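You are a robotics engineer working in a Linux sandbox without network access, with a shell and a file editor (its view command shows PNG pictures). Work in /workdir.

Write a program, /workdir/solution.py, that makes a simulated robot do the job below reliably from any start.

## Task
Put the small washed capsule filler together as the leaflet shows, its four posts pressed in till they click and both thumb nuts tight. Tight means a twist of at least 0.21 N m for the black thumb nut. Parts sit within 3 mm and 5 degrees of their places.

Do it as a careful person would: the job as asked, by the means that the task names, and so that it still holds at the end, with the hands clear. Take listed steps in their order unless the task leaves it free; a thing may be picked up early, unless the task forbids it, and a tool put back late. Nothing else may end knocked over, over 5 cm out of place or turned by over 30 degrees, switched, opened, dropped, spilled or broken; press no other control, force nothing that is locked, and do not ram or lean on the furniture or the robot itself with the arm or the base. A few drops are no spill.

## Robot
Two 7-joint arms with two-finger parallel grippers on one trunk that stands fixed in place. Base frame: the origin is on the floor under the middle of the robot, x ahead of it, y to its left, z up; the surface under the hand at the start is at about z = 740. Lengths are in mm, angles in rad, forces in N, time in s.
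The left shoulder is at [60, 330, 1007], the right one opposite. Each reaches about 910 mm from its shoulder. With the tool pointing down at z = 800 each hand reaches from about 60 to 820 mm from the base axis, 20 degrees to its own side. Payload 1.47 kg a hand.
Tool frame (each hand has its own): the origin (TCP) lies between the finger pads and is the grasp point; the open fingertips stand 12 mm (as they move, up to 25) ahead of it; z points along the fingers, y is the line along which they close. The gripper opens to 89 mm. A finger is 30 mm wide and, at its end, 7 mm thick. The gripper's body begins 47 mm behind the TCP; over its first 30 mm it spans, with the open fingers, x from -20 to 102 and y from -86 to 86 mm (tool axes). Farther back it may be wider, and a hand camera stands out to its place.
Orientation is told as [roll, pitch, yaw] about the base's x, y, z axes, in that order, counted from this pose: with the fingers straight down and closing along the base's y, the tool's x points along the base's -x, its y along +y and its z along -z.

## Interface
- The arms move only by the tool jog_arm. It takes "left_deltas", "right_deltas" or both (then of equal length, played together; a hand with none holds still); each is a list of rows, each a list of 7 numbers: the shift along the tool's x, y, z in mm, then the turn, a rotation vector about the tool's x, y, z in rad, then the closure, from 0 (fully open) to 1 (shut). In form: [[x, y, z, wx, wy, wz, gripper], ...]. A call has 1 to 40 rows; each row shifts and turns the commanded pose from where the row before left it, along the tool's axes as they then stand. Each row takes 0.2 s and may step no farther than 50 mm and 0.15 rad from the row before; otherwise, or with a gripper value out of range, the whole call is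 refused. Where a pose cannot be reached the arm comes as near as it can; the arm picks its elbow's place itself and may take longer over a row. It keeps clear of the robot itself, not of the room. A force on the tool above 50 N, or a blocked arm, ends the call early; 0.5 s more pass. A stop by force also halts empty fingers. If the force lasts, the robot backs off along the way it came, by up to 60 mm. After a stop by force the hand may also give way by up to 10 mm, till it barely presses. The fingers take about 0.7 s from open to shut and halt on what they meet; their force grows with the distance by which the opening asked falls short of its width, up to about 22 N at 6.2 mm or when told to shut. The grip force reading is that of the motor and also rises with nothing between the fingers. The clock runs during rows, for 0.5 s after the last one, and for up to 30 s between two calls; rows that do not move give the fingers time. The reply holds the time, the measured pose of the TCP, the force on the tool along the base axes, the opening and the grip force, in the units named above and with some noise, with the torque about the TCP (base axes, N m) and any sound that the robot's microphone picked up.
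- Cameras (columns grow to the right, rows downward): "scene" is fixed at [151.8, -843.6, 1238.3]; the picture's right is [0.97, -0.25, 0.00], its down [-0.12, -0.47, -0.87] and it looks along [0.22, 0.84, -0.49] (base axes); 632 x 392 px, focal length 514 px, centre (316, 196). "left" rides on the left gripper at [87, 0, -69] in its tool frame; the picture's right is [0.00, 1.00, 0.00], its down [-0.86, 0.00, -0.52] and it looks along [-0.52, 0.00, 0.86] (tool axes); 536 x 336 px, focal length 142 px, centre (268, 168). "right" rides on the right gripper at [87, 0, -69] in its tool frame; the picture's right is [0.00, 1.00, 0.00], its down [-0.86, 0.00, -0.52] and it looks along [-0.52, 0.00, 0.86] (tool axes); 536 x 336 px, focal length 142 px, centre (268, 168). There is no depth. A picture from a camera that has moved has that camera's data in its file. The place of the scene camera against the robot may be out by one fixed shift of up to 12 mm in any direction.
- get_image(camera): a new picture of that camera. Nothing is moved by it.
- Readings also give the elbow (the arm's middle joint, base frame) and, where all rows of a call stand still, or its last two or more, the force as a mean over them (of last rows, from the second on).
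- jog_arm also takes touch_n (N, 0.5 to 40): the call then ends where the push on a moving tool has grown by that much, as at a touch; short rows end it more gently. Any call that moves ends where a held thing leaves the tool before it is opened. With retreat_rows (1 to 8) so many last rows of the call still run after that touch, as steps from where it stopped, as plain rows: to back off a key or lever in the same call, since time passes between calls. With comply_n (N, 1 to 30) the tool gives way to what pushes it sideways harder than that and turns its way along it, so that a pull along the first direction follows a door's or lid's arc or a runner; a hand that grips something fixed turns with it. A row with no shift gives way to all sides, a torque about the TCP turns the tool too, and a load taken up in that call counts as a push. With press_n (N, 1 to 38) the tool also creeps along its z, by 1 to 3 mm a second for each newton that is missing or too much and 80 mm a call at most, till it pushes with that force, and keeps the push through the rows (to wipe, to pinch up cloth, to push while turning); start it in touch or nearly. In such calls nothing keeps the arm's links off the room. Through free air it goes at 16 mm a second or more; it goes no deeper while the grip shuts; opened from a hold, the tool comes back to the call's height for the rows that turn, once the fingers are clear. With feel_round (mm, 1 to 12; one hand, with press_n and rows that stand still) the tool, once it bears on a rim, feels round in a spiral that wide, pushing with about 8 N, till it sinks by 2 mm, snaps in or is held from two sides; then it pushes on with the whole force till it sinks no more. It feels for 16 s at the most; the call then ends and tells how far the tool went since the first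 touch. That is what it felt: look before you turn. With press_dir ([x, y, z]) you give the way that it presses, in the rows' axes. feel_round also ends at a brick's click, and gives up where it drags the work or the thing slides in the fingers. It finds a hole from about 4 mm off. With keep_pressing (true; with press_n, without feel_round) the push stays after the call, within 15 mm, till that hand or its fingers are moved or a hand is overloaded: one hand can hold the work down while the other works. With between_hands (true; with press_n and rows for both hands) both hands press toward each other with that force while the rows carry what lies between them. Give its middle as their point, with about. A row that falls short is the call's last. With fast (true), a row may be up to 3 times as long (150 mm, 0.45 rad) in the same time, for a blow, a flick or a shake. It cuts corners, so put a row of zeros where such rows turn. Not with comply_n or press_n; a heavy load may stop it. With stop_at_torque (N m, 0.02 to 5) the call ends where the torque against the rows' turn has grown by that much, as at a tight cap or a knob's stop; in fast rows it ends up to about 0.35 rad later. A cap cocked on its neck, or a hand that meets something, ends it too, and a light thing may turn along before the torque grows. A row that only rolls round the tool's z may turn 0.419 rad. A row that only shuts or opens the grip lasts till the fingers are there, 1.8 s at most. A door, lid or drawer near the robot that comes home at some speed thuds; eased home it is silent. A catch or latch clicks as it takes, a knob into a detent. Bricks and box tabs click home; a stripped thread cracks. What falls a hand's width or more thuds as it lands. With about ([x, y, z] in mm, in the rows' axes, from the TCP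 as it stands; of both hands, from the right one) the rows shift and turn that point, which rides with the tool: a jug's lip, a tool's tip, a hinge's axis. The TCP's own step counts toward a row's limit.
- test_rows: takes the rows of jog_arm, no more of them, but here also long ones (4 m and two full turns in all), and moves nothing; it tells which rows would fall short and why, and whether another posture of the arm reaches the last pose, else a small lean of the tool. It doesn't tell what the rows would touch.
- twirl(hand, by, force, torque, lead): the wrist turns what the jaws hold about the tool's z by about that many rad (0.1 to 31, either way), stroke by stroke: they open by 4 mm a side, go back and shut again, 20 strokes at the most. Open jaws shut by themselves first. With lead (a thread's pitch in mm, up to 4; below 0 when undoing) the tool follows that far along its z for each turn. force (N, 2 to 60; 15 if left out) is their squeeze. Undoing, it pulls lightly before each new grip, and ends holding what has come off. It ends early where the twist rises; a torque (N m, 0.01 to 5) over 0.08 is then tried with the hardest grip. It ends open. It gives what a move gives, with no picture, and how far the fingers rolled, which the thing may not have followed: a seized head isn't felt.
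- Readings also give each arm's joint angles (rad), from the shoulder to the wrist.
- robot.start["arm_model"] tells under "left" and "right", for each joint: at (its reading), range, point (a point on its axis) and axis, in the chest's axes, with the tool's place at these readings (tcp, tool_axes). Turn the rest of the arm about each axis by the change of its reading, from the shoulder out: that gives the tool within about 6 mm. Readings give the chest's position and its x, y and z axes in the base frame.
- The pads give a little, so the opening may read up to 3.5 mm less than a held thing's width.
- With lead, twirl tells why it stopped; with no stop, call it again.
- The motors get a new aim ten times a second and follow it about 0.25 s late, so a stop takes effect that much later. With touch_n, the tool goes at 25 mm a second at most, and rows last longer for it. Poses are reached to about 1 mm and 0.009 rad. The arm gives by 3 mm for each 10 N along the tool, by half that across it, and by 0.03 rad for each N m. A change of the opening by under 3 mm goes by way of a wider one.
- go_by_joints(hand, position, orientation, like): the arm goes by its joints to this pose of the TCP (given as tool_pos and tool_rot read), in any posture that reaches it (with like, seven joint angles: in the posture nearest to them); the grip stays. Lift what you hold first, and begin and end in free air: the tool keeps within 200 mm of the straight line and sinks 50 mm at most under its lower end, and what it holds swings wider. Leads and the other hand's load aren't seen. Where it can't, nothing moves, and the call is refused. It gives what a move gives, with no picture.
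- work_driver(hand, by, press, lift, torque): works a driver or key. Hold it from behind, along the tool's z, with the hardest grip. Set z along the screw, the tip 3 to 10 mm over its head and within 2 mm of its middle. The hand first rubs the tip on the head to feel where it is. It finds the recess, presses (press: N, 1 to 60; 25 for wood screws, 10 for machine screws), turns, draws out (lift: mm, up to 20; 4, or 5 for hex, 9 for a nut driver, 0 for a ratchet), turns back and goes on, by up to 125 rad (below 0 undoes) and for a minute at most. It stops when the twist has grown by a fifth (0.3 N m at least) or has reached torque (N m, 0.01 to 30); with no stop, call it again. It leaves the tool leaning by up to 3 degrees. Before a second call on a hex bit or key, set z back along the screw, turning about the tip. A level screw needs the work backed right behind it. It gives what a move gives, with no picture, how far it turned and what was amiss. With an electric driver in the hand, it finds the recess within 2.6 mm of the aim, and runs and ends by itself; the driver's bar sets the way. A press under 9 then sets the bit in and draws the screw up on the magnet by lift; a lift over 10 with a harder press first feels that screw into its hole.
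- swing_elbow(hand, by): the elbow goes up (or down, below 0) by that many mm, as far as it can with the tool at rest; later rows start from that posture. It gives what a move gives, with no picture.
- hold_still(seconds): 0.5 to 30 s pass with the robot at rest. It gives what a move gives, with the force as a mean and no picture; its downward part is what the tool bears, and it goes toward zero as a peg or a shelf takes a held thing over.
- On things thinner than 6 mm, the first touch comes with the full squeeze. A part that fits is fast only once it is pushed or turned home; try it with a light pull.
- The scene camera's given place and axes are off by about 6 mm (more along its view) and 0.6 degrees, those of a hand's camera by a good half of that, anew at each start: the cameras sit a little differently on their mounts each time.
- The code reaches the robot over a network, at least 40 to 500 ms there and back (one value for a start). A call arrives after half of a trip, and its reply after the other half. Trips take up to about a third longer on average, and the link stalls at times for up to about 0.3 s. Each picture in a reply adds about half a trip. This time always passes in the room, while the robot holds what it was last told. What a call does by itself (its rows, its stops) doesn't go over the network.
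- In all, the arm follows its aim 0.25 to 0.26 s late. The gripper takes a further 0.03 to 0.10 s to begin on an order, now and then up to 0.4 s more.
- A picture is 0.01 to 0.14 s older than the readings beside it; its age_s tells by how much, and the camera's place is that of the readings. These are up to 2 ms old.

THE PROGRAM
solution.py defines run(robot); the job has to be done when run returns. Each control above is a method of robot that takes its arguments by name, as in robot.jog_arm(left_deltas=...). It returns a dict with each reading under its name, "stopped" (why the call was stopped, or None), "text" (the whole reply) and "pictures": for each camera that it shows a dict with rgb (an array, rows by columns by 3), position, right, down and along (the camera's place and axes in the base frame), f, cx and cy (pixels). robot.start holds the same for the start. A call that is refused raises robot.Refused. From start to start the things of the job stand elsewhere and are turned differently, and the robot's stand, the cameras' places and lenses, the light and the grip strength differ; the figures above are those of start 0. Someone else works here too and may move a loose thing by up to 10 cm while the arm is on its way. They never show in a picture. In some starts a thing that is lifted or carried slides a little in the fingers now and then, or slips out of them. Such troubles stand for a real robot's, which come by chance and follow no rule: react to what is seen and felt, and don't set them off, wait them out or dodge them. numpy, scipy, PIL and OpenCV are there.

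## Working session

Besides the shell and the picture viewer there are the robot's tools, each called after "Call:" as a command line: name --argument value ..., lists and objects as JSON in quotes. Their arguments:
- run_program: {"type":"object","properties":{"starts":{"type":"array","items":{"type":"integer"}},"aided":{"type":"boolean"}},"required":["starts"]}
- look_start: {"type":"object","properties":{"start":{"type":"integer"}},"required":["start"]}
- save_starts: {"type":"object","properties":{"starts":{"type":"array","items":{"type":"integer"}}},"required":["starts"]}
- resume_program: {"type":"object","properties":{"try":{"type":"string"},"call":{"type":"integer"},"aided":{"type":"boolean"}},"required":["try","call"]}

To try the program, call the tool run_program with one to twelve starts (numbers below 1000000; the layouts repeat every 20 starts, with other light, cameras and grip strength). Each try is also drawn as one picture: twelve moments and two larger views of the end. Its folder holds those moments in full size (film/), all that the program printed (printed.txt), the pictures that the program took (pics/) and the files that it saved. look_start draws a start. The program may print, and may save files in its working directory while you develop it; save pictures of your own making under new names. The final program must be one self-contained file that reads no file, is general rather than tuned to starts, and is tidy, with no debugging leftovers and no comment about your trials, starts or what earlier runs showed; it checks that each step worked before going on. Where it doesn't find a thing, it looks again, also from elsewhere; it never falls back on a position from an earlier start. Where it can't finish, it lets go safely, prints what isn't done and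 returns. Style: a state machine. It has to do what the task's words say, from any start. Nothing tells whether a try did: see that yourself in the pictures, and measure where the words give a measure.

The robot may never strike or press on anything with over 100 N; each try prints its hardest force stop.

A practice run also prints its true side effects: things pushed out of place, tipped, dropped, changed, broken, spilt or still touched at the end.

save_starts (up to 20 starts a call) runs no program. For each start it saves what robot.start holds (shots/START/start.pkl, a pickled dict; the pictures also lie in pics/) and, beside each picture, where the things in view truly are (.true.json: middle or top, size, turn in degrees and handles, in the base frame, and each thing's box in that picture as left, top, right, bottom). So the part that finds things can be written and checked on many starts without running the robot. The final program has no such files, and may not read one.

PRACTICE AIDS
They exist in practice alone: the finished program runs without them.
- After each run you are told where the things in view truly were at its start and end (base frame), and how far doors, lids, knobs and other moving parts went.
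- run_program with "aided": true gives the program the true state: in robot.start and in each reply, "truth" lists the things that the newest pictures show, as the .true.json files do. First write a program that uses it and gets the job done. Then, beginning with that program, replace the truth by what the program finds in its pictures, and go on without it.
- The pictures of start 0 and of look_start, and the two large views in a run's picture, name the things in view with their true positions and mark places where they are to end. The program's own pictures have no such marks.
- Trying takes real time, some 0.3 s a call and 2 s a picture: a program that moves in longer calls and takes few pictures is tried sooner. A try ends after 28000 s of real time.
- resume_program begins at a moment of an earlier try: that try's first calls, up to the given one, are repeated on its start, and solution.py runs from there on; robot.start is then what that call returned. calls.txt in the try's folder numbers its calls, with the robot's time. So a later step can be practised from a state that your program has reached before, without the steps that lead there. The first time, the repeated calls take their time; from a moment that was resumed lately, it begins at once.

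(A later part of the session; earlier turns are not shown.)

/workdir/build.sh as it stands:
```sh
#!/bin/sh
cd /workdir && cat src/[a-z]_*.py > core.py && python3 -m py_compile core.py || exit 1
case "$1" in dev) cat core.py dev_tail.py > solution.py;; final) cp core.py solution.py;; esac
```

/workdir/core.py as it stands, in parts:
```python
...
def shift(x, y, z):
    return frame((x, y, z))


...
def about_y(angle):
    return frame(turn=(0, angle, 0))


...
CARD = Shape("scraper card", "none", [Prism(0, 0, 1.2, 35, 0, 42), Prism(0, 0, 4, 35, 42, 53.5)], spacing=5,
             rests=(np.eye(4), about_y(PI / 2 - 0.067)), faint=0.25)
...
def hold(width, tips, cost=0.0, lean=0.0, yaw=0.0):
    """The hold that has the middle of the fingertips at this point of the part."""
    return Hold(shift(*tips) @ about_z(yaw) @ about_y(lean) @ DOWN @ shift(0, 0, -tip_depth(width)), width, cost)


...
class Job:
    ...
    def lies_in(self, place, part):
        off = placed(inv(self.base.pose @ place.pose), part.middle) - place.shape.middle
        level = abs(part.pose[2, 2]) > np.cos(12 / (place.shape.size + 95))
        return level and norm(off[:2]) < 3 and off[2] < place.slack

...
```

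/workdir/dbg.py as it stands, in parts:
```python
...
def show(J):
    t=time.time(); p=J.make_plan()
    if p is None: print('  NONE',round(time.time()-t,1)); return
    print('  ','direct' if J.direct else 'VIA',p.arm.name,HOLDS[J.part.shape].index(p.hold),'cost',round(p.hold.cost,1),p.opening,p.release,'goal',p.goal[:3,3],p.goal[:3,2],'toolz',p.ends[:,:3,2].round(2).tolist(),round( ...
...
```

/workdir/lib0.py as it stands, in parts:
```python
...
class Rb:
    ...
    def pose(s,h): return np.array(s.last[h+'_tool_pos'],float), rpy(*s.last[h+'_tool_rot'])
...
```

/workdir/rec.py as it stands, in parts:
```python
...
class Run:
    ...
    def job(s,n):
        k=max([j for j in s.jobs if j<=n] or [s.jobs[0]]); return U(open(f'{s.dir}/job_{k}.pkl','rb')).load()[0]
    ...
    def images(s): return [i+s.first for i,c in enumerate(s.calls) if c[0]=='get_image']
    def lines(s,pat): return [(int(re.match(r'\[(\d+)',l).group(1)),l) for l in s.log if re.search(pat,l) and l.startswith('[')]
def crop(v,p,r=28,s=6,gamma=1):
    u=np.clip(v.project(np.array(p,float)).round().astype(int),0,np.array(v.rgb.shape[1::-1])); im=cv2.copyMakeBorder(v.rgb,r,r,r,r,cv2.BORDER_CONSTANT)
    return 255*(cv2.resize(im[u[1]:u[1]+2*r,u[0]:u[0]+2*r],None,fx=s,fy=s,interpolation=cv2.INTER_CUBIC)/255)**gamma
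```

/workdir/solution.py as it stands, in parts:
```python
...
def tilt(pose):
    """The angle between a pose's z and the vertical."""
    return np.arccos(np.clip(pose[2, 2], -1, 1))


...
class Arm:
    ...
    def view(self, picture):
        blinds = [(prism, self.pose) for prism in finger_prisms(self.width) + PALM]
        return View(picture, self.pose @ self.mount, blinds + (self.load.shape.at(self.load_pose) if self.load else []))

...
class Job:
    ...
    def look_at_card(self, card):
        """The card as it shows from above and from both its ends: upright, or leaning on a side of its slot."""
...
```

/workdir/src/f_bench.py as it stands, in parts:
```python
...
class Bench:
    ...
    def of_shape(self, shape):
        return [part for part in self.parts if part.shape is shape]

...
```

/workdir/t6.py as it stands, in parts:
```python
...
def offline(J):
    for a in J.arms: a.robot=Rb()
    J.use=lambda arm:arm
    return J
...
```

```bash
cd /workdir && cat src/h_plan.py
```

```text
# ---------------------------------------------------------------- the leaflet's steps, and ways to hold the parts

@dataclass(eq=False)
class Place:
    """Where a part is put, in the base's frame.

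    entry: the height of the part's underside at which it first meets what guides it.
    drop:  how far above the place it may be let go, to slide the rest of the way.
    touch: the force that counts as a touch.
    slack: how far above the place the pictures may put it when it is there.
    """
    shape: Shape
    pose: np.ndarray
    entry: float
    drop: float = 3.0
    touch: float = 6.0
    slack: float = 3.0
    part: Thing = None


POST_TOP = BASE_TOP - TENON + POST.height
SPRING_SEAT = BASE_TOP + 5
DECK = SPRING_SEAT + SPRING.height + LONG_PLATE.height
NUT_SEAT = DECK + WASHER.height
NUT_START = STUD_TOP - 7
CAPPED = DECK + MIDDLE_PLATE.height + CAPPING_PLATE.height
TIGHT = 0.3
CARD_LEAN = 0.12


def leaflet_steps():
    def centred(shape, z):
        return [Place(shape, shift(0, 0, z), POST_TOP, drop=12, slack=2.2)]

    return [[Place(POST, shift(x, y, BASE_TOP - TENON), BASE_TOP, drop=7, touch=5) for x, y in POST_SPOTS],
            centred(EJECTOR, BASE_TOP),
            [Place(SPRING, shift(x, y, SPRING_SEAT), POST_TOP, drop=45, touch=4, slack=9) for x, y in POST_SPOTS],
            centred(LONG_PLATE, DECK - LONG_PLATE.height),
            [Place(WASHER, shift(x, y, DECK), STUD_TOP, drop=10, touch=3, slack=5) for x, y in STUD_SPOTS],
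            [Place(NUT, shift(x, y, NUT_START), STUD_TOP, drop=3.5, touch=3, slack=4) for x, y in STUD_SPOTS],
            centred(MIDDLE_PLATE, DECK),
            centred(CAPPING_PLATE, DECK + MIDDLE_PLATE.height),
            centred(GUARD_FRAME, CAPPED),
            [Place(CARD, shift(-47, 0, BASE_TOP), 27.5, touch=3)],
            [Place(TAMPER, shift(0, 0, CAPPED - 8), CAPPED + GUARD_FRAME.height, touch=4)]]


@dataclass(eq=False)
class Hold:
    """A way to grip a part: the tool's pose in the part's frame, the width between the pads, and a reluctance."""
    grip: np.ndarray
    width: float
    cost: float


def hold(width, tips, cost=0.0, lean=0.0, yaw=0.0):
    """The hold that has the middle of the fingertips at this point of the part."""
    return Hold(shift(*tips) @ about_z(yaw) @ about_y(lean) @ DOWN @ shift(0, 0, -tip_depth(width)), width, cost)


def standing_holds(radius, high, highest):
    """Holds on an upright round part; those higher up, off the middle or leaning are for tight corners."""
    holds = [hold(2 * radius, (0, 0, 2)), hold(2 * radius, (0, 0, 5), 0.3)]
    for z, cost in ((high, 1.0), (highest, 2.0)):
        holds += [hold(2 * radius, (aside, 0, z), cost + abs(aside) / 12) for aside in (0, -6, 6, -11, 11)]
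    return holds + [hold(2 * radius, (0, 0, high), 1.8, lean) for lean in (-0.35, 0.35)]


def lying_holds(width, axis, slanted, crosswise):
    """Holds on a part that lies with its axis this high, with the fingers' low corners at these spots along it.

    From 45 degrees it can be set upright; from about straight above it can only be moved."""
    def by_corner(z, slope, cost):
        return hold(width, (1.3 - axis + 15 * abs(np.sin(slope)), 0, z - 15 * np.sign(slope) * np.cos(slope)), cost,
                    PI / 2 - slope)

    holds = [by_corner(z, PI / 4, 1.5 + k / 3) for k, z in enumerate(slanted)]
    holds += [by_corner(z, 0, 3 + k / 2) for k, z in enumerate(crosswise)]
    holds += [by_corner(z, side * slope, 4.5) for z in crosswise[:3] for slope in (0.15, 0.3, 0.45) for side in (-1, 1)]
    return holds + [spun(way, PI) for way in holds]


def leaning_holds(width, z, leans, depths, asides):
    """Holds on a part that has toppled any way.  The fingertips pass this height on its axis by each depth."""
    return [hold(width, turned(about_y(side * lean), (side * aside, 0, -depth)) + z * UP,
                 1.5 + lean + 0.6 * k + abs(aside) / 9, side * lean)
            for lean in leans for side in (-1, 1) for k, depth in enumerate(depths) for aside in asides]


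def spun(way, angle):
    return replace(way, grip=way.grip @ about_z(angle))


# The deeper a part sits between the pads, the farther it can slide there without falling.
PLATE_HOLDS = [hold(58, (0, along, tips), cost + abs(along) / 16, yaw=PI / 2)
               for tips, cost in ((-7, 0), (-3, 1), (1.2, 2), (3, 4)) for along in (0, -14, 14, -28, 28)]
# A washer that lies flat is pinched by the low corners of leaning fingers, which bear on the ground.
PINCHES = [hold(14.6, (1 - 15 * np.cos(lean), 0, 0.7 + 15 * np.sin(lean)), cost, lean)
           for lean, cost in ((0.25, 1.5), (0.42, 2.5), (0.12, 3))]
SCREWING = hold(26.8, (0, 0, 4))
HOLDS = {
    POST: [hold(10, (0, 0, z), cost) for cost, z in enumerate((31, 43, 55))]
    + lying_holds(10, 5, (62, 50, 72), (45, 25, 65, 12, 74)),
    SPRING: standing_holds(7.5, 11, 14.5) + lying_holds(15, 7.5, (10, 13, 7), (10, 16, 4, 21, -1))
    + [spun(hold(20, (-6.2, 0, 10), 5, PI / 2), side * PI / 2) for side in (-1, 1)],
    WASHER: [hold(14.6, (0, 0, -5), yaw=PI / 8), hold(14.6, (0, 0, -2), 0.8, yaw=PI / 8)] + PINCHES,
    NUT: standing_holds(13.4, 8, 11) + leaning_holds(26.8, 10.5, (0.5, 0.8, 1.1, 1.57), (8, 4), (0, -4, 4, -9, 9))
    + leaning_holds(26.8, 10.5, (2.55,), (2.8,), (12,)),
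    CARD: [hold(70, (aside, 0, z), cost + 5 * abs(lean), lean) for lean in (0, -CARD_LEAN, CARD_LEAN)
           for aside in (-5, 5) for z, cost in ((28, 0), (39, 1))]
    + lying_holds(70, 3.6, (47,), (47, 35)),
    TAMPER: [hold(12, (0, 0, z), cost, lean, PI / 2)
             for z, cost, lean in ((16, 0, 0), (22, 0.6, 0), (26, 1.5, -0.35), (26, 1.5, 0.35))]
    + leaning_holds(58, 30, (0.5, 0.8, 1.57), (6, 3, -1), (0, -4)),
    **dict.fromkeys(PLATES, PLATE_HOLDS),
}


@dataclass(eq=False)
class Plan:
    """With which arm and hold a part is taken and where it is let go, and how wide the fingers open for each."""
    arm: Arm
    hold: Hold
    grasp: np.ndarray
    opening: float
    goal: np.ndarray
    release: float

    @property
    def ends(self):
        return np.array([self.grasp, self.goal @ self.hold.grip])

    @property
    def attitudes(self):
        return self.ends[:, :3, :3]


SHOVE_RUN_UP = 7


@dataclass(eq=False)
class Shove:
    """With which arm a part is pushed, between which two poses of the tool, and where that should leave it."""
    arm: Arm
    ends: np.ndarray
    goal: np.ndarray


def crowding(room, tool, width, slacks):
    """How tight it is for the fingers, from zero to infinite, with the best of these slacks a side; and the opening."""
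    tightest = room.clearance(placed(tool, gripper_skin(width)))
    best = (np.inf, width)
    for slack in slacks if tightest > 1.2 else ():
        gap = min(tightest, slack + 1, room.clearance(placed(tool, gripper_skin(width + 2 * slack))))
        if gap > 1.2:
            best = min(best, (8 / gap - 1, width + 2 * slack))
        if gap >= min(tightest, slack):
            break
    return best


def is_workable(tool, arm):
    return tool[2, 2] < -0.5 and np.isfinite(arm.strain(tool))


@dataclass(eq=False)
class Goal:
    """Poses in any of which a part may be left, and how far above them it may be let go."""
    poses: list
    drop: float = 0.0


class Planner:
    """Finds ways to bring a part to a goal.  The first of the arms is preferred; grasps tried before are shunned."""

    def __init__(self, part, bench, arms, shunned):
        self.part, self.shape, self.bench, self.room = part, part.shape, bench, bench.room(part)
        self.arms, self.shunned = arms, shunned
        self.takes, self.leaves = (functools.lru_cache(maxsize=None)(lambda *given, ways=ways: list(ways(*given)))
                                   for ways in (self.ways_to_take, self.ways_to_leave))

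    def ways_to_take(self, part, way, arm):
        """Each feasible grasp with this hold: its cost, the tool's pose and the opening."""
        for tool in squared_up(part) @ np.array(self.shape.symmetries()) @ way.grip:
            if abs(tool[2, 1]) < (0.14 if self.shape.turns > 2 else 0.6) and is_workable(tool, arm):
                cost, opening = crowding(self.room, tool, way.width, (7, 4, 2.7, 1.8))
                cost += sum(distance(tool, old) < 8 and dot(tool[:3, 1], old[:3, 1]) ** 2 > 0.8 for old in self.shunned)
                if np.isfinite(cost):
                    yield cost + arm.strain(tool) + 0.08 * abs(arm.winding(tool) - arm.winding(arm.pose)), tool, opening

    def release(self, way, pose, height):
        cost, opening = crowding(self.room, raised(pose, height) @ way.grip, way.width, (4, 2.5))
        return cost + 0.01 * height, opening, height

    def ways_to_leave(self, goal, way, arm):
        """Each feasible release with this hold: its cost, the part's pose and the opening."""
        for pose in goal.poses:
            tool = pose @ way.grip
            if abs(tool[2, 1]) < 0.14 and is_workable(tool, arm):
                heights = {share * goal.drop for share in (0, 0.4, 0.8)}
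                cost, release, height = min(self.release(way, pose, height) for height in heights)
                if np.isfinite(cost):
                    yield cost + arm.strain(tool), raised(pose, height), release

    def plans(self, part, goal):
        """Plans that differ from one another, the easiest first."""
        plans, ways = [], sorted(HOLDS[self.shape], key=lambda way: way.cost)
        for way, (rank, arm) in itertools.product(ways, enumerate(self.arms)):
            if len(plans) > 8 and min(cost for cost, _ in plans) < way.cost + 0.4 * rank + 3:
                continue
            for take, grasp, opening in self.takes(part, way, arm):
                for leave, pose, release in self.leaves(goal, way, arm):
                    turning = abs(arm.winding(pose @ way.grip) - arm.winding(grasp))
                    cost = way.cost + take + leave + 0.1 * turning + 0.4 * rank
                    plans.append((cost, Plan(arm, way, grasp, opening, pose, release)))
        distinct = []
        for _, plan in sorted(plans, key=lambda entry: entry[0]):
            alike = [old for old in distinct if old.arm is plan.arm]
            if len(alike) < 8 and not any(np.allclose(plan.attitudes, old.attitudes, atol=0.4) for old in alike):
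                distinct.append(plan)
        return distinct

    def free_spots(self, rest):
        """Poses in which the part would rest thus on the board or the table with ample room, the nearest first."""
        shape, middle, board = self.shape, self.part.middle, self.bench.board
        spots = placed(board.pose, [(x, y, 0) for x in range(-140, 170, 25) for y in range(-450, 450, 25)])
        margins = 22 * np.array([(0, 0, 0), (1, 0, 0), (-1, 0, 0), (0, 1, 0), (0, -1, 0)])
        for at in spots[np.argsort(norm(spots - middle))]:
            near = self.room.solids.near(at, shape.size + 130)
            for yaw in np.arange(8 if shape.turns <= 2 or tilt(rest) else 1) * PI / 4:
                resting = about_z(yaw) @ at_rest(shape, rest)
                heights = near.heights((placed(resting, shape.bulk)[:, None] + margins).reshape(-1, 3) + at)
                if np.ptp(heights) < 1 and heights[0] < self.bench.board_top + 1 and norm((at - middle)[:2]) > 25:
                    yield shift(at[0], at[1], heights[0]) @ resting

    def detours(self, goal):
        """Plans that bring the part to a free spot from which there is a way to the goal; last, by a short fall."""
        for drop, rest in itertools.product((0, 16), self.shape.rests[:2]):
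            for spot in itertools.islice(self.free_spots(rest), 0, 200, 7):
                plans = self.plans(self.part, Goal([spot @ symmetry for symmetry in self.shape.symmetries()], drop))
                if plans and self.plans(Thing(self.shape, spot), goal):
                    yield from plans[:3]

    def lanes(self):
        """Frames under the part's middle whose y it can be pushed along, and how far; first those to the most room."""
        outside = placed(self.part.pose, self.shape.skin)
        foot = np.append(self.part.middle[:2], outside[:, 2].min())
        waist = np.unique(np.round(outside[:, :2] / 3) * 3, axis=0)
        waist = np.insert(waist, 2, foot[2] + 0.7 * np.ptp(outside[:, 2]), 1)
        upper = outside[outside[:, 2] > foot[2] + 2.5]
        if not len(upper):
            return []
        solids, lanes = self.room.solids.near(foot, self.shape.size + 190), []
        tightest = min(solids.gaps(upper).min(), 0) - 1.5
        for yaw in heading(self.bench.board.pose) + np.arange(24) * PI / 12:
            lane = frame(foot, yaw * UP)
            for length in range(10, 160, 10):
                way = length * lane[:3, 1]
                fallen = placed(inv(self.bench.board.pose), foot + way)[0] < TABLE_EDGE + 40
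                if fallen or solids.gaps(upper + way).min() < tightest:
                    break
                room = np.minimum(solids.gaps(waist + way, steep=10).min(0), 22)
                lanes.append((room.mean() + room.min() - 0.08 * length, lane, length))
        return [(lane, length) for _, lane, length in sorted(lanes, key=lambda entry: -entry[0]) if length > 10]

    def pushes(self):
        """Ways to push the part along those lanes with the flat of the shut fingers."""
        fingers, blocked = gripper_skin(0), []
        ways = [(aside, 0) for aside in (0, -6, 6, -12, 12) + (-22, 22) * (self.shape in PLATES)]
        for lane, length in self.lanes():
            if any(lane is other for other in blocked):
                continue
            behind = placed(inv(lane) @ self.part.pose, self.shape.skin)[:, 1].min() - 14
            starts = [lane @ hold(0, (aside, behind, 1.3 + 15 * abs(np.sin(lean))), lean=lean).grip @ about_z(turn)
                      for aside, lean in ways + [(-10, 0.35), (10, -0.35)] for turn in (0, PI)]
            starts = [start for start in starts if self.room.clearance(placed(start, fingers)) > 1.2]
            blocked += [] if starts else [lane]
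            for start, arm in itertools.product(starts, self.arms):
                path = frame(np.outer(np.linspace(0, length + SHOVE_RUN_UP, 2 + length // 10), lane[:3, 1])) @ start
                if is_workable(path[0], arm) and is_workable(path[-1], arm) \
                        and all(self.room.clearance(placed(tool, fingers)) > 1.2 for tool in path):
                    yield Shove(arm, path[[0, -1]], shift(*length * lane[:3, 1]) @ self.part.pose)
                    break

    def shoves(self):
        """Those pushes, first the ones after which the part is easiest to take."""
        def effort(shove):
            takes = (way.cost + take for way in sorted(HOLDS[self.shape], key=lambda way: way.cost)
                     for take, _, _ in self.ways_to_take(Thing(self.shape, shove.goal), way, shove.arm))
            return min(itertools.islice(takes, 6), default=np.inf) + 0.02 * distance(*shove.ends)

        return sorted(itertools.islice(self.pushes(), 40), key=effort)
```

```bash
cd /workdir && sed -n 290,420p src/i_job.py; cat a_.py; cat t6.py | head -60
```

```text
    def search_views(self):
        """The views for one more search, and its area.

        First what has changed around where the part was last, then that spot from close by, then what has changed
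        elsewhere; after that by turns the whole bench and that spot, each time from other places."""
        stage = 3 if self.lost_at is None else self.searches
        everywhere = placed(self.bench.board.pose, SEARCH_AREA[0]), SEARCH_AREA[1]
        nearby = self.lost_at, (150, 150)
        if stage in (0, 2):
            self.retaken = self.look_again([(arm, view) for arm, view in self.stations
                                            if (norm((view.eye - self.lost_at)[:2]) < 215) == (stage == 0)])
            return self.retaken, everywhere if stage else nearby
        if stage == 1 or stage % 2 == 0:
            ring = turned(about_z(PI / 3 * np.arange(6) + stage), (65 + 10 * stage, 0, 0))
            spot = np.append(self.lost_at[:2], self.bench.board_top)
            return self.scout(spot + ring, 150, spot) + self.retaken, nearby
        self.setbacks, self.retaken = self.setbacks + 1, []
        return [view for _, view in self.tour()], everywhere

    def search(self):
        shape = self.place.shape
        known = self.loose(shape)
        views, area = self.search_views()
        if views:
            self.identify(shape, views, *area, self.bench.floors(*area), 1)
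        self.found = next((part for part in self.loose(shape) if part not in known), None)
        self.searches += 1
        if self.searches > 3 and not self.found:
            self.dismissed = []
            if self.doubted:
                print(f"the {shape.name} was felt to go in, and shows nowhere else")
                self.bench.parts.append(self.doubted)
                return self.settle_in(self.place, self.doubted)
        return State.CHOOSE

    # -- states: one part after another

    def choose(self):
        """Takes up the leaflet's next step: its place farthest to a side first, with the part nearest to it."""
        if self.setbacks > MOST_SETBACKS:
            return State.GIVE_UP
        if all(place.part for place in self.nuts) and not self.nuts_tight:
            return State.RUN_NUTS_DOWN
        step = next((step for step in self.steps if not all(place.part for place in step)), None)
        if step is None:
            return State.WITHDRAW
        self.place = max((place for place in step if not place.part),
                         key=lambda place: round(abs((self.base.pose @ place.pose)[1, 3]) / 30))
        loose = self.loose(self.place.shape)
        if not loose or (self.lost_at is not None and self.found not in loose):
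            return State.SEARCH
        goal = (self.base.pose @ self.place.pose)[:3, 3]
        self.part = self.found if self.found in loose else min(loose, key=lambda part: norm(part.middle - goal))
        return State.APPROACH

    def first_in_reach(self, plans):
        for plan in plans:
            if self.use(plan.arm).reaches(*(raised(end, height) for end in plan.ends for height in (100, 0, 100))):
                return plan
        return None

    def planner(self):
        return Planner(self.part, self.bench, sorted(self.arms, key=lambda arm: arm is not self.arm), self.shunned)

    def make_plan(self):
        """Plans the part's way to its place or, failing that, to a free spot from which there is such a way."""
        shape, planner = self.part.shape, self.planner()
        goal = Goal([self.base.pose @ self.place.pose @ turn for turn in shape.symmetries()[:shape.turns]],
                    self.place.drop)
        direct = self.first_in_reach(planner.plans(self.part, goal))
        self.plan = direct or self.first_in_reach(itertools.islice(planner.detours(goal), 24))
        self.direct = direct is not None
        return self.plan

    def approach(self):
        """Looks at the part from above and, unless it is racked, from all round; plans the grasp by what that shows."""
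        part, room = self.part, self.bench.room()
        eye = part.middle + (0.5 * part.shape.size + 115) * UP
        planned = self.make_plan()
        arms, like = ([self.arm], planned.grasp) if planned else (None, None)
        self.arm.closure = closure_for(max(planned.opening, 40) if planned else OPEN)
        views = self.look_from(eye, part.middle, arms, like)
        if not part.racked:
            for aside in turned(about_z(2 * PI / 3 * np.arange(3)), 65 * self.elsewhere()):
                views += self.look_from(eye + aside, part.middle, arms, like)
        if planned:
            self.arm.travel(room.over(planned.grasp, self.arm.cloud(), 18), room)
            views.append(self.arm.look())
        looker = self.arm
        if self.setbacks and norm(part.middle - self.base.middle) < BASE.size + 60:
            self.refit_base(views)
        if not self.bench.confirm(part, views + self.retaken):
            self.dismiss(part)
            raise Mishap(f"the {part.shape.name} is no longer where it was")
        for place in self.places:
            if place.shape is part.shape is not POST and not place.part and self.lies_in(place, part):
                return self.settle_in(place, part)
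        self.doubted = None
        if self.make_plan():
            return State.PICK if self.arm is looker else State.APPROACH
        part.fumbles += 1
        self.plan = part.fumbles > 1 and self.first_in_reach(self.planner().shoves()[:6])
        if not self.plan:
            raise Mishap(f"the {part.shape.name} cannot be taken as it lies")
        return State.SHOVE

    def shove(self):
        """Pushes a part that cannot be taken to where it has more room.  A large one may turn, and is sought anew."""
        arm, part, (start, end) = self.arm, self.part, self.plan.ends
        arm.travel(raised(start, 30), self.bench.room(), 0)
        arm.settle(raised(start, 30), (0, 0, 20), within=0.7)
        if arm.probe(start, touch=4, step=3) and distance(arm.pose, start) > 3:
            raise Mishap(f"the fingers met something beside the {part.shape.name}")
        arm.settle(start, (0, 0, 20), within=0.7)
        arm.probe(end, touch=8, step=4)
        way = unit(end[:3, 3] - start[:3, 3])
        pushed = max(dot(arm.pose[:3, 3] - start[:3, 3], way) - SHOVE_RUN_UP, 0)
        arm.move(shift(*-4 * way) @ arm.pose)
        self.dismissed += [part.middle] * (pushed > 15 and part.shape not in PLATES)
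        part.pose, part.racked, part.fumbles = shift(*pushed * way) @ part.pose, False, 0
        self.rise()
        if part.shape in PLATES:
            self.bench.parts.remove(part)
            self.lose(part.middle)
        self.setbacks += 1
        return State.CHOOSE

    def pick(self):
        arm, part, plan = self.arm, self.part, self.plan
        held = inv(plan.hold.grip)
from ed import *
J='src/i_job.py'
sub(J,"IN_HAND = np","IN_SLOT = np.array([0.3, 0.8, 0.3, 0.002, 0.002, 0.015])\nIN_HAND = np")
sub(J,"    def lies_in(self, place, part):",'''    def look_at_card(self, card):
        """The card as it shows from above and from both its ends: upright, or leaning on a side of its slot."""
        def leaning(angle):
            return card.pose @ shift(-5 * angle, 0, 0) @ about_y(angle)

        eyes = turned(self.base.pose, [(0, 0, 135), (-20, 75, 120), (-20, -75, 120)]) + card.middle
        views = [view for eye in eyes for view in self.look_from(eye, card.middle)]
        self.refit_base(views)
        others = self.bench.prisms(card)
        fits = [examine(CARD, leaning(angle), views, others, IN_SLOT) for angle in (-CARD_LEAN, 0, CARD_LEAN)]
        seen = max(fits, key=lambda fit: fit.merit + snugness(CARD, fit.pose, views, others))
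        if seen.merit < 0.7 * CARD.faint:
            return None
        aside = placed(inv(card.pose) @ seen.pose, (0, 0, 48))[0]
        card.pose, card.racked = leaning(np.clip(aside / 43, -CARD_LEAN, CARD_LEAN)), True
        return card

    def lies_in(self, place, part):''')
sub(J,"np.cos(15 / (place.shape.size + 100))","np.cos(12 / (place.shape.size + 95))")
sub(J,"        seen = self.look_at_place(place)\n        if seen and self.lies_in","        seen = self.look_at_card(part) if place.shape is CARD else self.look_at_place(place)\n        if seen and self.lies_in")
sub('src/h_plan.py',"TIGHT = 0.3\n","TIGHT = 0.3\nCARD_LEAN = 0.12\n")
sub('src/h_plan.py',"""    CARD: [hold(70, (aside, 0, z), cost) for aside in (-5, 5) for z, cost in ((28, 0), (39, 1))]
""","""    CARD: [hold(70, (aside, 0, z), cost + 5 * abs(lean), lean) for lean in (0, -CARD_LEAN, CARD_LEAN)
           for aside in (-5, 5) for z, cost in ((28, 0), (39, 1))]
""")
sub('dev_tail.py',"_M = [None]; _examine","_wrap(Job, 'look_at_card', lambda s, a, r, b: b is None or _log('  seen', r is not None, _say(a[0])))\n_M = [None]; _examine")
from rec import *
import time
class Rb:
    Refused=Exception
    def test_rows(s,**k): return {'every row is in reach':1}
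def offline(J):
    for a in J.arms: a.robot=Rb()
    J.use=lambda arm:arm
    return J
if __name__=='__main__':
  R=Run('015_start4'); J=offline(R.job(261))
  J.place=[p for p in J.steps[2] if not p.part][0]
  for part in J.loose(SPRING):
    J.part=part; t=time.time(); J.make_plan(); p=J.plan
    print(part.middle,J.direct,p.arm.name,HOLDS[SPRING].index(p.hold),p.opening,p.release,p.goal[:3,3],p.goal[:3,2],p.grasp[:3,3],round(time.time()-t,1))
    if not J.direct:
        J.bench.parts.remove(part); part.pose=p.goal; J.bench.parts.append(part); t=time.time(); J.make_plan(); p=J.plan
        print('  then',J.direct,p.arm.name,HOLDS[SPRING].index(p.hold),p.opening,p.release,p.goal[:3,3],p.ends[:,:3,2],p.ends[:,:3,0],round(time.time()-t,1))
```

```bash
cd /workdir && cat > a_.py <<'E'
from dbg import *
for name in ('035_start157','035_start135','035_start146'):
    R=Run(name)
    L=R.lines(r'== (CHECK|APPROACH|PICK|CARRY)|card')
    print([l[:80] for n,l in L[-14:]])
    ns=[n for n,l in R.lines('card in place')]
    print(ns, R.jobs[-10:])
E
OMP_NUM_THREADS=1 python3 a_.py; tail -60 runs/035_start157/log.txt | cut -c1-160
```

```text
['[989 1578s] >> check: the scraper card does not show in its place', '[989 1578s] RECOVER scraper card  cpu264 ', '[989 1578s] CHOOSE scraper card  cpu264 rss160/283', '[989 1578s] APPROACH scraper card  cpu264 ', '[1004 1593s]   cand scraper card m0.50 [449.7    8.85 798.85] yaw-0.4 tilt6.5 er', '[1004 1593s]   confirm True scraper card m0.54 [449.64   8.89 798.82] yaw-0.4 ti', '[1005 1593s] PICK scraper card  cpu282 ', '[1011 1624s] CARRY scraper card  cpu282 ', '[1013 1626s]   load shift [0. 0. 0.] [0. 0. 0.] scraper card m0.47 [450.33  10.4', '[1013 1626s] SEAT scraper card  cpu283 ', '[1022 1642s] CHECK scraper card  cpu283 ', '[1032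 1651s]   seen True scraper card m0.38 [449.84  10.21 794.07] yaw-0.1 tilt0', '[1032 1651s] >> scraper card in place', '[1032 1651s] CHOOSE scraper card  cpu290 rss159/283']
[1032] [960, 968, 975, 989, 1005, 1011, 1032, 1049, 1056, 1074]
['[961 1490s] PICK scraper card  cpu209 ', '[966 1498s] CARRY scraper card  cpu209 ', '[968 1500s]   load shift [0. 0. 0.] [0. 0. 0.] scraper card m0.35 [396.72   8.86', '[968 1500s] SEAT scraper card  cpu211 ', '[975 1518s] MISHAP the scraper card does not find its way', '[975 1518s] >> seat: the scraper card does not find its way', '[975 1518s] RECOVER scraper card  cpu211 ', '[978 1523s] CARRY scraper card  cpu211 ', '[980 1524s]   load shift [0. 0. 0.] [-0.  0.  0.] scraper card m0.36 [396.57   8', '[980 1524s] SEAT scraper card  cpu212 ', '[995 1548s] CHECK scraper card  cpu213 ', '[999 1550s]   seen True scraper card m0.58 [395.38   8.05 796.23] yaw-1.7 tilt0.', '[999 1550s] >> scraper card in place', '[999 1550s] CHOOSE scraper card  cpu215 rss159/285']
[999] [936, 941, 954, 961, 966, 978, 999, 1016, 1029, 1043]
['[835 1614s] APPROACH scraper card  cpu187 ', '[842 1628s]   confirm True scraper card m0.47 [575.16 -39.97 778.75] yaw0.1 tilt', '[843 1628s] PICK scraper card  cpu188 ', '[847 1637s] CARRY scraper card  cpu188 ', '[849 1640s]   load shift [0. 0. 0.] [0. 0. 0.] scraper card m0.34 [450.34 -39.56', '[849 1640s] SEAT scraper card  cpu189 ', '[862 1663s] CHECK scraper card  cpu189 ', '[866 1666s]   seen True scraper card m0.56 [447.06 -40.51 795.61] yaw-0.7 tilt0.', '[866 1666s] >> scraper card in place', '[866 1666s] CHOOSE scraper card  cpu191 rss159/283']
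[866] [808, 816, 822, 835, 843, 847, 866, 883, 889, 911]
[1016 1633s]     jog r 1  [426.2   7.8 840.1] [-0.    0.78  3.13] F [0.1 0.1 0. ] M -0.01 w 70.2 
[1017 1634s]     jog r 1  [426.3   9.1 840. ] [0.   0.78 3.14] F [0.6 0.2 0.1] M 0.02 w 70.2 
[1018 1636s]     jog r 8 {'touch_n': 3} [426.5   9.6 826.4] [0.   0.78 3.14] F [-0.2  0.2 -0.7] M 0.0 w 70.2 {'stopped': 'stopped in row 8 (right hand): the for
[1019 1638s]     jog r 5 {'press_n': 5} [426.7   9.8 826.3] [0.   0.79 3.14] F [-1.9 -1.5  4.5] M -0.08 w 70.2 
[1020 1640s]     jog r 2  [426.6   9.8 826.3] [0.   0.79 3.14] F [-0.3  0.2  0.1] M 0.01 w 78.1 
[1021 1641s]     jog r 5  [426.7   8.9 863.8] [0.   0.79 3.14] F [-0.3  0.2  0.4] M -0.02 w 78.1 
[1022 1642s]     jog r 1  [427.4   9.7 868.9] [0.   0.79 3.14] F [-0.3 -0.5 -1.1] M -0.03 w 78.1 
[1022 1642s] CHECK scraper card  cpu283 
[1025 1645s]     jog r 8  [358.8  32.9 859.2] [-0.   -0.01  2.88] F [-0.2 -0.8  0. ] M 0.01 w 78.1 
[1028 1650s]     jog r 2  [416.7  -4.3 893.1] [-0.   -0.    2.62] F [-0.3  0.6 -0.1] M -0.01 w 78.1 
[1031 1651s]     jog r 3  [409.3  93.1 891. ] [0.01 0.   2.88] F [0.8 0.  0.8] M -0.01 w 78.1 
[1032 1651s]   base [493.95   9.53 752.  ] -0.19 moved 0.9 m0.72
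[1032 1651s]   seen True scraper card m0.38 [449.84  10.21 794.07] yaw-0.1 tilt0.2 err[ 0.84  0.21 -2.93] true tilt 4 off [ 2.89  0.52 -2.38]
[1032 1651s] >> scraper card in place
[1032 1651s] CHOOSE scraper card  cpu290 rss159/283
[1032 1651s] APPROACH tamper  cpu290 
[1033 1651s]   plan right direct hold 1 open 26 20 wind [3.39 2.24] goal [493.95   9.53 816.7 ]
[1035 1660s]     jog r 10  [ 443.  -266.9  868.4] [-0.01  0.    3.14] F [ 0.2 -0.3 -0.3] M 0.01 w 40.1 
[1036 1662s]     jog r 3  [ 446.4 -268.8  840.8] [ 0.    0.   -3.13] F [-0.4  0.1 -0.3] M 0.02 w 40.1 
[1039 1663s]     jog r 2  [ 513.8 -267.2  840. ] [ 0.   -0.    3.14] F [1.  0.2 0.7] M 0.0 w 40.1 
[1042 1665s]     jog r 3  [ 416.3 -235.3  840.6] [-0.01  0.   -2.88] F [ 0.1 -0.2 -0.1] M 0.0 w 40.1 
[1045 1668s]     jog r 4  [ 417.6 -299.8  838.5] [0.   0.   2.88] F [-0.9 -0.7  0.1] M -0.01 w 40.1 
[1047 1670s]     jog r 4  [ 535.6 -265.8  828.1] [0.   0.   3.03] F [ 0.1  0.  -0.2] M 0.04 w 40.1 
[1048 1670s]   cand tamper m0.82 [ 536.5  -266.24  770.18] yaw83.4 tilt0.4 err[-0.5  -0.24  0.18] true tilt 0
[1048 1670s]   confirm True tamper m0.98 [ 536.51 -266.23  772.27] yaw83.4 tilt0.4 err[-0.49 -0.23  2.27] true tilt 0
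[1049 1670s]   plan right direct hold 1 open 26 20 wind [3.39 2.24] goal [493.95   9.53 816.7 ]
[1049 1670s] PICK tamper  cpu316 
[1050 1698s]     jog r 2  [ 534.9 -266.3  823.6] [-0.01 -0.    3.03] F [-0.3 -0.4 -0.9] M 0.0 w 26.2 
[1051 1699s]     jog r 1  [ 536.4 -265.8  822.1] [-0.01  0.01  3.03] F [ 0.  -0.2 -0.1] M 0.02 w 26.2 
[1052 1700s]     jog r 1  [ 537.  -267.2  823.2] [-0.01  0.01  3.03] F [0.  0.  0.5] M 0.03 w 26.2 
[1053 1701s]     jog r 1  [ 536.1 -266.5  823.2] [-0.01  0.01  3.03] F [-0.2  0.7  0.8] M -0.02 w 26.2 
[1054 1703s]     jog r 8 {'touch_n': 4} [ 536.9 -266.2  800.1] [-0.01  0.01  3.03] F [ 0.2 -0.4 -0.2] M -0.01 w 26.2 
[1055 1704s]     jog r 2  [ 536.9 -266.3  800.2] [-0.01  0.01  3.03] F [ 0.1 -0.2  0.2] M 0.0 w 12.1 
[1056 1706s]     jog r 4  [ 536.7 -266.2  827.3] [-0.01  0.01  3.03] F [-0.6 -0.2 -0.7] M 0.01 w 12.1 
[1056 1706s] CARRY tamper  cpu316 
[1057 1710s]     jog r 17  [493.6  10.4 916.6] [ 0.    0.   -1.58] F [0.3 0.6 0. ] M 0.02 w 12.1 
[1058 1710s]   load shift [-0.48 -0.06  4.11] [-0.7  -0.95  0.22] tamper m1.00 [493.66   9.51 884.56] yaw179.3 tilt1.2 err[-0.34 -0.49 -2.44] true tilt 1 | befo
[1058 1710s]   base [493.94   8.38 752.  ] -0.47 moved 1.2 m1.09
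[1058 1710s] SEAT tamper  cpu317 
[1059 1712s]     jog r 1  [493.9   8.8 915.4] [-0.01  0.01 -1.57] F [ 0.5 -0.6 -0.8] M 0.02 w 12.1 
[1060 1714s]     jog r 7 {'touch_n': 4} [494.5   8.3 891.8] [-0.01  0.02 -1.57] F [-0.6  0.2  0.1] M -0.01 w 12.1 
[1061 1715s]     jog r 1  [495.    9.1 890.5] [-0.01  0.02 -1.57] F [ 0.8  0.2 -0.9] M -0.04 w 12.1 
[1062 1716s]     jog r 1  [493.4   8.6 891.3] [-0.01  0.02 -1.57] F [ 0.2 -0.1  0.5] M 0.01 w 12.1 
[1063 1717s]     jog r 1  [495.2   8.8 890.3] [-0.01  0.02 -1.57] F [ 0.4 -0.3  0.1] M 0.02 w 12.1 
[1064 1718s]     jog r 1  [494.9   8.7 890.2] [-0.01  0.02 -1.57] F [-0.3  0.1  0. ] M 0.0 w 12.1 
[1065 1719s]     jog r 1  [493.4   8.4 889.9] [-0.01  0.02 -1.57] F [-0.5  0.4 -0.7] M 0.02 w 12.1 
[1066 1720s]     jog r 1  [493.5   8.5 890. ] [-0.01  0.02 -1.57] F [-0.4 -0.6 -1.1] M -0.01 w 12.1 
[1067 1723s]     jog r 13 {'touch_n': 4} [493.5   9.9 865.9] [-0.01  0.01 -1.57] F [-0.3 -1.7  0.1] M 0.0 w 12.1 
[1068 1724s]     jog r 2  [493.9  10.2 865.9] [-0.02  0.02 -1.57] F [-1.5  0.   0.7] M -0.03 w 20.1 
[1069 1726s]     jog r 5  [494.1   9.  906.2] [-0.02  0.02 -1.57] F [-0.4  0.  -0.6] M 0.0 w 20.1 
[1070 1727s]     jog r 1  [494.1  11.4 909.3] [-0.02  0.02 -1.57] F [ 0.  -0.7 -0.3] M 0.01 w 20.1 
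[1070 1727s] CHECK tamper  cpu317 
[1073 1729s]     jog r 3  [495.7 -85.2 897.9] [ 0.    0.   -1.57] F [-0.4 -0.3  1.1] M -0.03 w 20.1 
[1074 1729s]   base [494.03   9.17 752.  ] -0.24 moved 0.8 m1.31
[1074 1729s]   seen True tamper m0.61 [492.55  10.55 832.61] yaw0.1 tilt0.5 err[-0.45 -0.45 -2.39] true tilt 0 off [-1.48  1.38 -2.09]
[1074 1729s] >> tamper in place
[1074 1729s] CHOOSE tamper  cpu320 rss160/283
[1074 1729s] WITHDRAW tamper  cpu320 
[1075 1736s]     jog r 12  [ 326.  -477.3 1020.2] [-0.  -0.  -0.9] F [0.3 0.1 0.6] M 0.02 w 88.7 
[1075 1736s] >> the filler is together
```

```bash
cd /workdir && cat > a_.py <<'E'
from dbg import *
for name,n in (('035_start157',989),('035_start135',999),('035_start146',866)):
    R=Run(name)
    for ang in (-0.12,-0.1,0.1,0.12):
        J=offline(R.job(n))
        J.place=J.steps[9][0]
        card=J.bench.of_shape(CARD)[0]
        card.pose=J.base.pose@J.place.pose@shift(-5*ang,0,0)@about_y(ang); card.racked=True
        J.place.part=None; J.part=card
        print(name,ang,J.lies_in(J.place,card),end='')
        p=show(J)
        if p: print('     grasp',p.grasp[:3,3],p.grasp[:3,2], 'hold width',p.hold.width)
E
OMP_NUM_THREADS=1 python3 a_.py; grep -n "def squared_up" -A16 src/*.py; grep -n "def confirm" -A32 src/f_bench.py
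```

```text
035_start157 -0.12 False   direct right 0 cost 0 84 78 goal [447.73   8.68 769.7 ] [0. 0. 1.] toolz [[0.12, 0.0, -0.99], [0.0, 0.0, -1.0]] 0.4
     grasp [437.81   8.63 815.23] [ 0.12  0.   -0.99] hold width 70
035_start157 -0.1 False   direct right 0 cost 0 84 78 goal [447.73   8.68 769.7 ] [0. 0. 1.] toolz [[0.1, 0.0, -1.0], [0.0, 0.0, -1.0]] 0.4
     grasp [438.62   8.63 815.44] [ 0.1  0.  -1. ] hold width 70
035_start157 0.1 False   direct right 4 cost 0.6 84 78 goal [447.73   8.68 769.7 ] [0. 0. 1.] toolz [[0.02, 0.0, -1.0], [0.12, 0.0, -0.99]] 0.5
     grasp [444.69   8.66 816.52] [ 0.02  0.   -1.  ] hold width 70
035_start157 0.12 False   direct right 4 cost 0.6 84 78 goal [447.73   8.68 769.7 ] [0. 0. 1.] toolz [[0.0, 0.0, -1.0], [0.12, 0.0, -0.99]] 0.5
     grasp [445.52   8.67 816.56] [ 0.  0. -1.] hold width 70
035_start135 -0.12 False   direct left 0 cost 0 84 78 goal [395.48   9.07 769.7 ] [0. 0. 1.] toolz [[0.12, -0.0, -0.99], [0.0, -0.0, -1.0]] 0.3
     grasp [385.56   9.38 815.23] [ 0.12 -0.   -0.99] hold width 70
035_start135 -0.1 False   direct left 0 cost 0 84 78 goal [395.48   9.07 769.7 ] [0. 0. 1.] toolz [[0.1, -0.0, -1.0], [0.0, -0.0, -1.0]] 0.4
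     grasp [386.38   9.35 815.44] [ 0.1 -0.  -1. ] hold width 70
035_start135 0.1 False   direct left 4 cost 0.6 84 78 goal [395.48   9.07 769.7 ] [0. 0. 1.] toolz [[0.02, -0.0, -1.0], [0.12, -0.0, -0.99]] 0.5
     grasp [392.44   9.17 816.52] [ 0.02 -0.   -1.  ] hold width 70
035_start135 0.12 False   direct left 4 cost 0.6 84 78 goal [395.48   9.07 769.7 ] [0. 0. 1.] toolz [[0.0, -0.0, -1.0], [0.12, -0.0, -0.99]] 0.5
     grasp [393.27   9.14 816.56] [ 0. -0. -1.] hold width 70
035_start146 -0.12 False   direct left 0 cost 0 84 78 goal [446.68 -40.57 769.7 ] [0. 0. 1.] toolz [[0.12, -0.0, -0.99], [0.0, -0.0, -1.0]] 0.3
     grasp [436.76 -40.46 815.23] [ 0.12 -0.   -0.99] hold width 70
035_start146 -0.1 False   direct left 0 cost 0 84 78 goal [446.68 -40.57 769.7 ] [0. 0. 1.] toolz [[0.1, -0.0, -1.0], [0.0, -0.0, -1.0]] 0.4
     grasp [437.57 -40.47 815.44] [ 0.1 -0.  -1. ] hold width 70
035_start146 0.1 False   direct left 4 cost 0.6 84 78 goal [446.68 -40.57 769.7 ] [0. 0. 1.] toolz [[0.02, -0.0, -1.0], [0.12, -0.0, -0.99]] 0.5
     grasp [443.63 -40.54 816.52] [ 0.02 -0.   -1.  ] hold width 70
035_start146 0.12 False   direct left 4 cost 0.6 84 78 goal [446.68 -40.57 769.7 ] [0. 0. 1.] toolz [[0.0, -0.0, -1.0], [0.12, -0.0, -0.99]] 0.5
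     grasp [444.47 -40.55 816.56] [ 0. -0. -1.] hold width 70
src/f_bench.py:68:def squared_up(thing):
src/f_bench.py-69-    """A round thing's pose, spun about its axis so that its x is horizontal-ahead or, when it lies, uppermost.
src/f_bench.py-70-
src/f_bench.py-71-    A washer's rim has eight flats that do not show in the pictures: after each fumble they are guessed anew."""
src/f_bench.py-72-    if thing.shape.turns <= 2:
src/f_bench.py-73-        return thing.pose
src/f_bench.py-74-    wanted = (UP if 0.3 < tilt(thing.pose) < PI - 0.3 else np.array([1.0, 0, 0])) @ thing.pose[:3, :3]
src/f_bench.py-75-    return thing.pose @ about_z(np.arctan2(wanted[1], wanted[0]) + 0.3 * thing.fumbles * (thing.shape is WASHER))
src/f_bench.py-76-
src/f_bench.py-77-
src/f_bench.py-78-class Room:
src/f_bench.py-79-    """What a hand has to keep clear of: as solids, and as a skyline that is widened all round."""
src/f_bench.py-80-    CELL, HALF = 4.0, 700.0
src/f_bench.py-81-
src/f_bench.py-82-    def __init__(self, things, table):
src/f_bench.py-83-        self.solids = Solids([item for thing in things for item in thing.prisms] + [(TABLE, table)])
src/f_bench.py-84-        self.corner = table[:2, 3] - self.HALF
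177:    def confirm(self, part, views):
178-        """Fits a part afresh to close views, in whichever way it lies; strikes it off if they do not show it.
179-
180-        Bright steel and the thin card hardly show in their racks: there the fingers have to tell."""
181-        if part.racked and (self.in_its_rack(part, views) or part.shape.faint <= 0.5):
182-            return True
183-        self.parts.remove(part)
184-        part.racked = False
185-        seen = self.closely(part, views) if views else None
186-        if seen is None or seen.merit < part.shape.faint + part.shape.wary:
187-            return False
188-        part.pose, part.merit = seen.pose, seen.merit
189-        self.parts.append(part)
190-        return True
191-
192-    def closely(self, part, views):
193-        """How a part lies that is about at its pose: at rest, unless it fits clearly better leaning on something."""
194-        shape, others = part.shape, self.prisms()
195-
196-        def fit(pose, spread):
197-            return examine(shape, pose, views, others, spread)
198-
199-        @functools.lru_cache(maxsize=None)
200-        def score(thing):
201-            unseen = max(min(3, len(views) - 1) - len(sights_of(shape, thing.pose, views, others)), 0)
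202-            return thing.merit + shape.crisp * snugness(shape, thing.pose, views, others) - 0.4 * unseen
203-
204-        fits = [fit(part.pose, LEVEL if shape.size < 30 else LEANING)]
205-        if shape not in PLATES:
206-            floors = self.floors(part.middle, (shape.size, shape.size))
207-            fits += self.search(shape, views, part.middle, (shape.size + 12,) * 2, floors, 1)
208-        likeliest = max(fits, key=score)
209-        level = self.unsunk(fit(self.rested(shape, likeliest.pose), LEVEL))
```

```bash
cd /workdir && cat > a_.py <<'E'
from dbg import *
R=Run('035_start157')
for n0,ims in ((1022,[n for n in R.images() if 1022<n<=1032]),(975,[n for n in R.images() if 980<n<=1004])):
    J=offline(R.job(1032 if n0==1022 else 989))
    J.place=J.steps[9][0]
    card=J.bench.of_shape(CARD)[0]; card.pose=J.base.pose@J.place.pose; J.place.part=card
    views=[R.view(n,R.job(n)) for n in ims]
    it=iter([views[:1],views[1:2],views[2:]]+[[]]*5)
    J.look_from=lambda *a,**k: next(it)
    t=time.time(); s=J.look_at_card(card)
    print(ims, s and (np.degrees(tilt(s.pose)), J.lies_in(J.place,s)), time.time()-t)
E
OMP_NUM_THREADS=1 python3 a_.py; ./build.sh final; wc solution.py; awk 'length>120' solution.py | wc -l; grep -n "open(\|import " solution.py
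```

```text
[1023, 1026, 1029, 1032] (np.float64(4.972019189647604), np.False_) 6.608371257781982
[986, 989, 993, 996, 999, 1002, 1004] (np.float64(6.735680890702693), np.False_) 8.45108962059021
  2353  13836 115136 solution.py
0
5:import contextlib
6:import copy
7:import enum
8:import functools
9:import itertools
10:from dataclasses import dataclass, field, replace
12:import cv2
13:import numpy as np
14:from scipy import ndimage
15:from scipy.optimize import least_squares
16:from scipy.spatial.transform import Rotation
```

```bash
cd /workdir && cp -r src /tmp/src_bak_037 && cmp core.py solution.py && df -h /workdir | tail -1 && free -m
```

```text
/dev/vda        252G   12G   70G  15% /
               total        used        free      shared  buff/cache   available
Mem:            3987         425        2935          13         917        3561
Swap:              0           0           0
```

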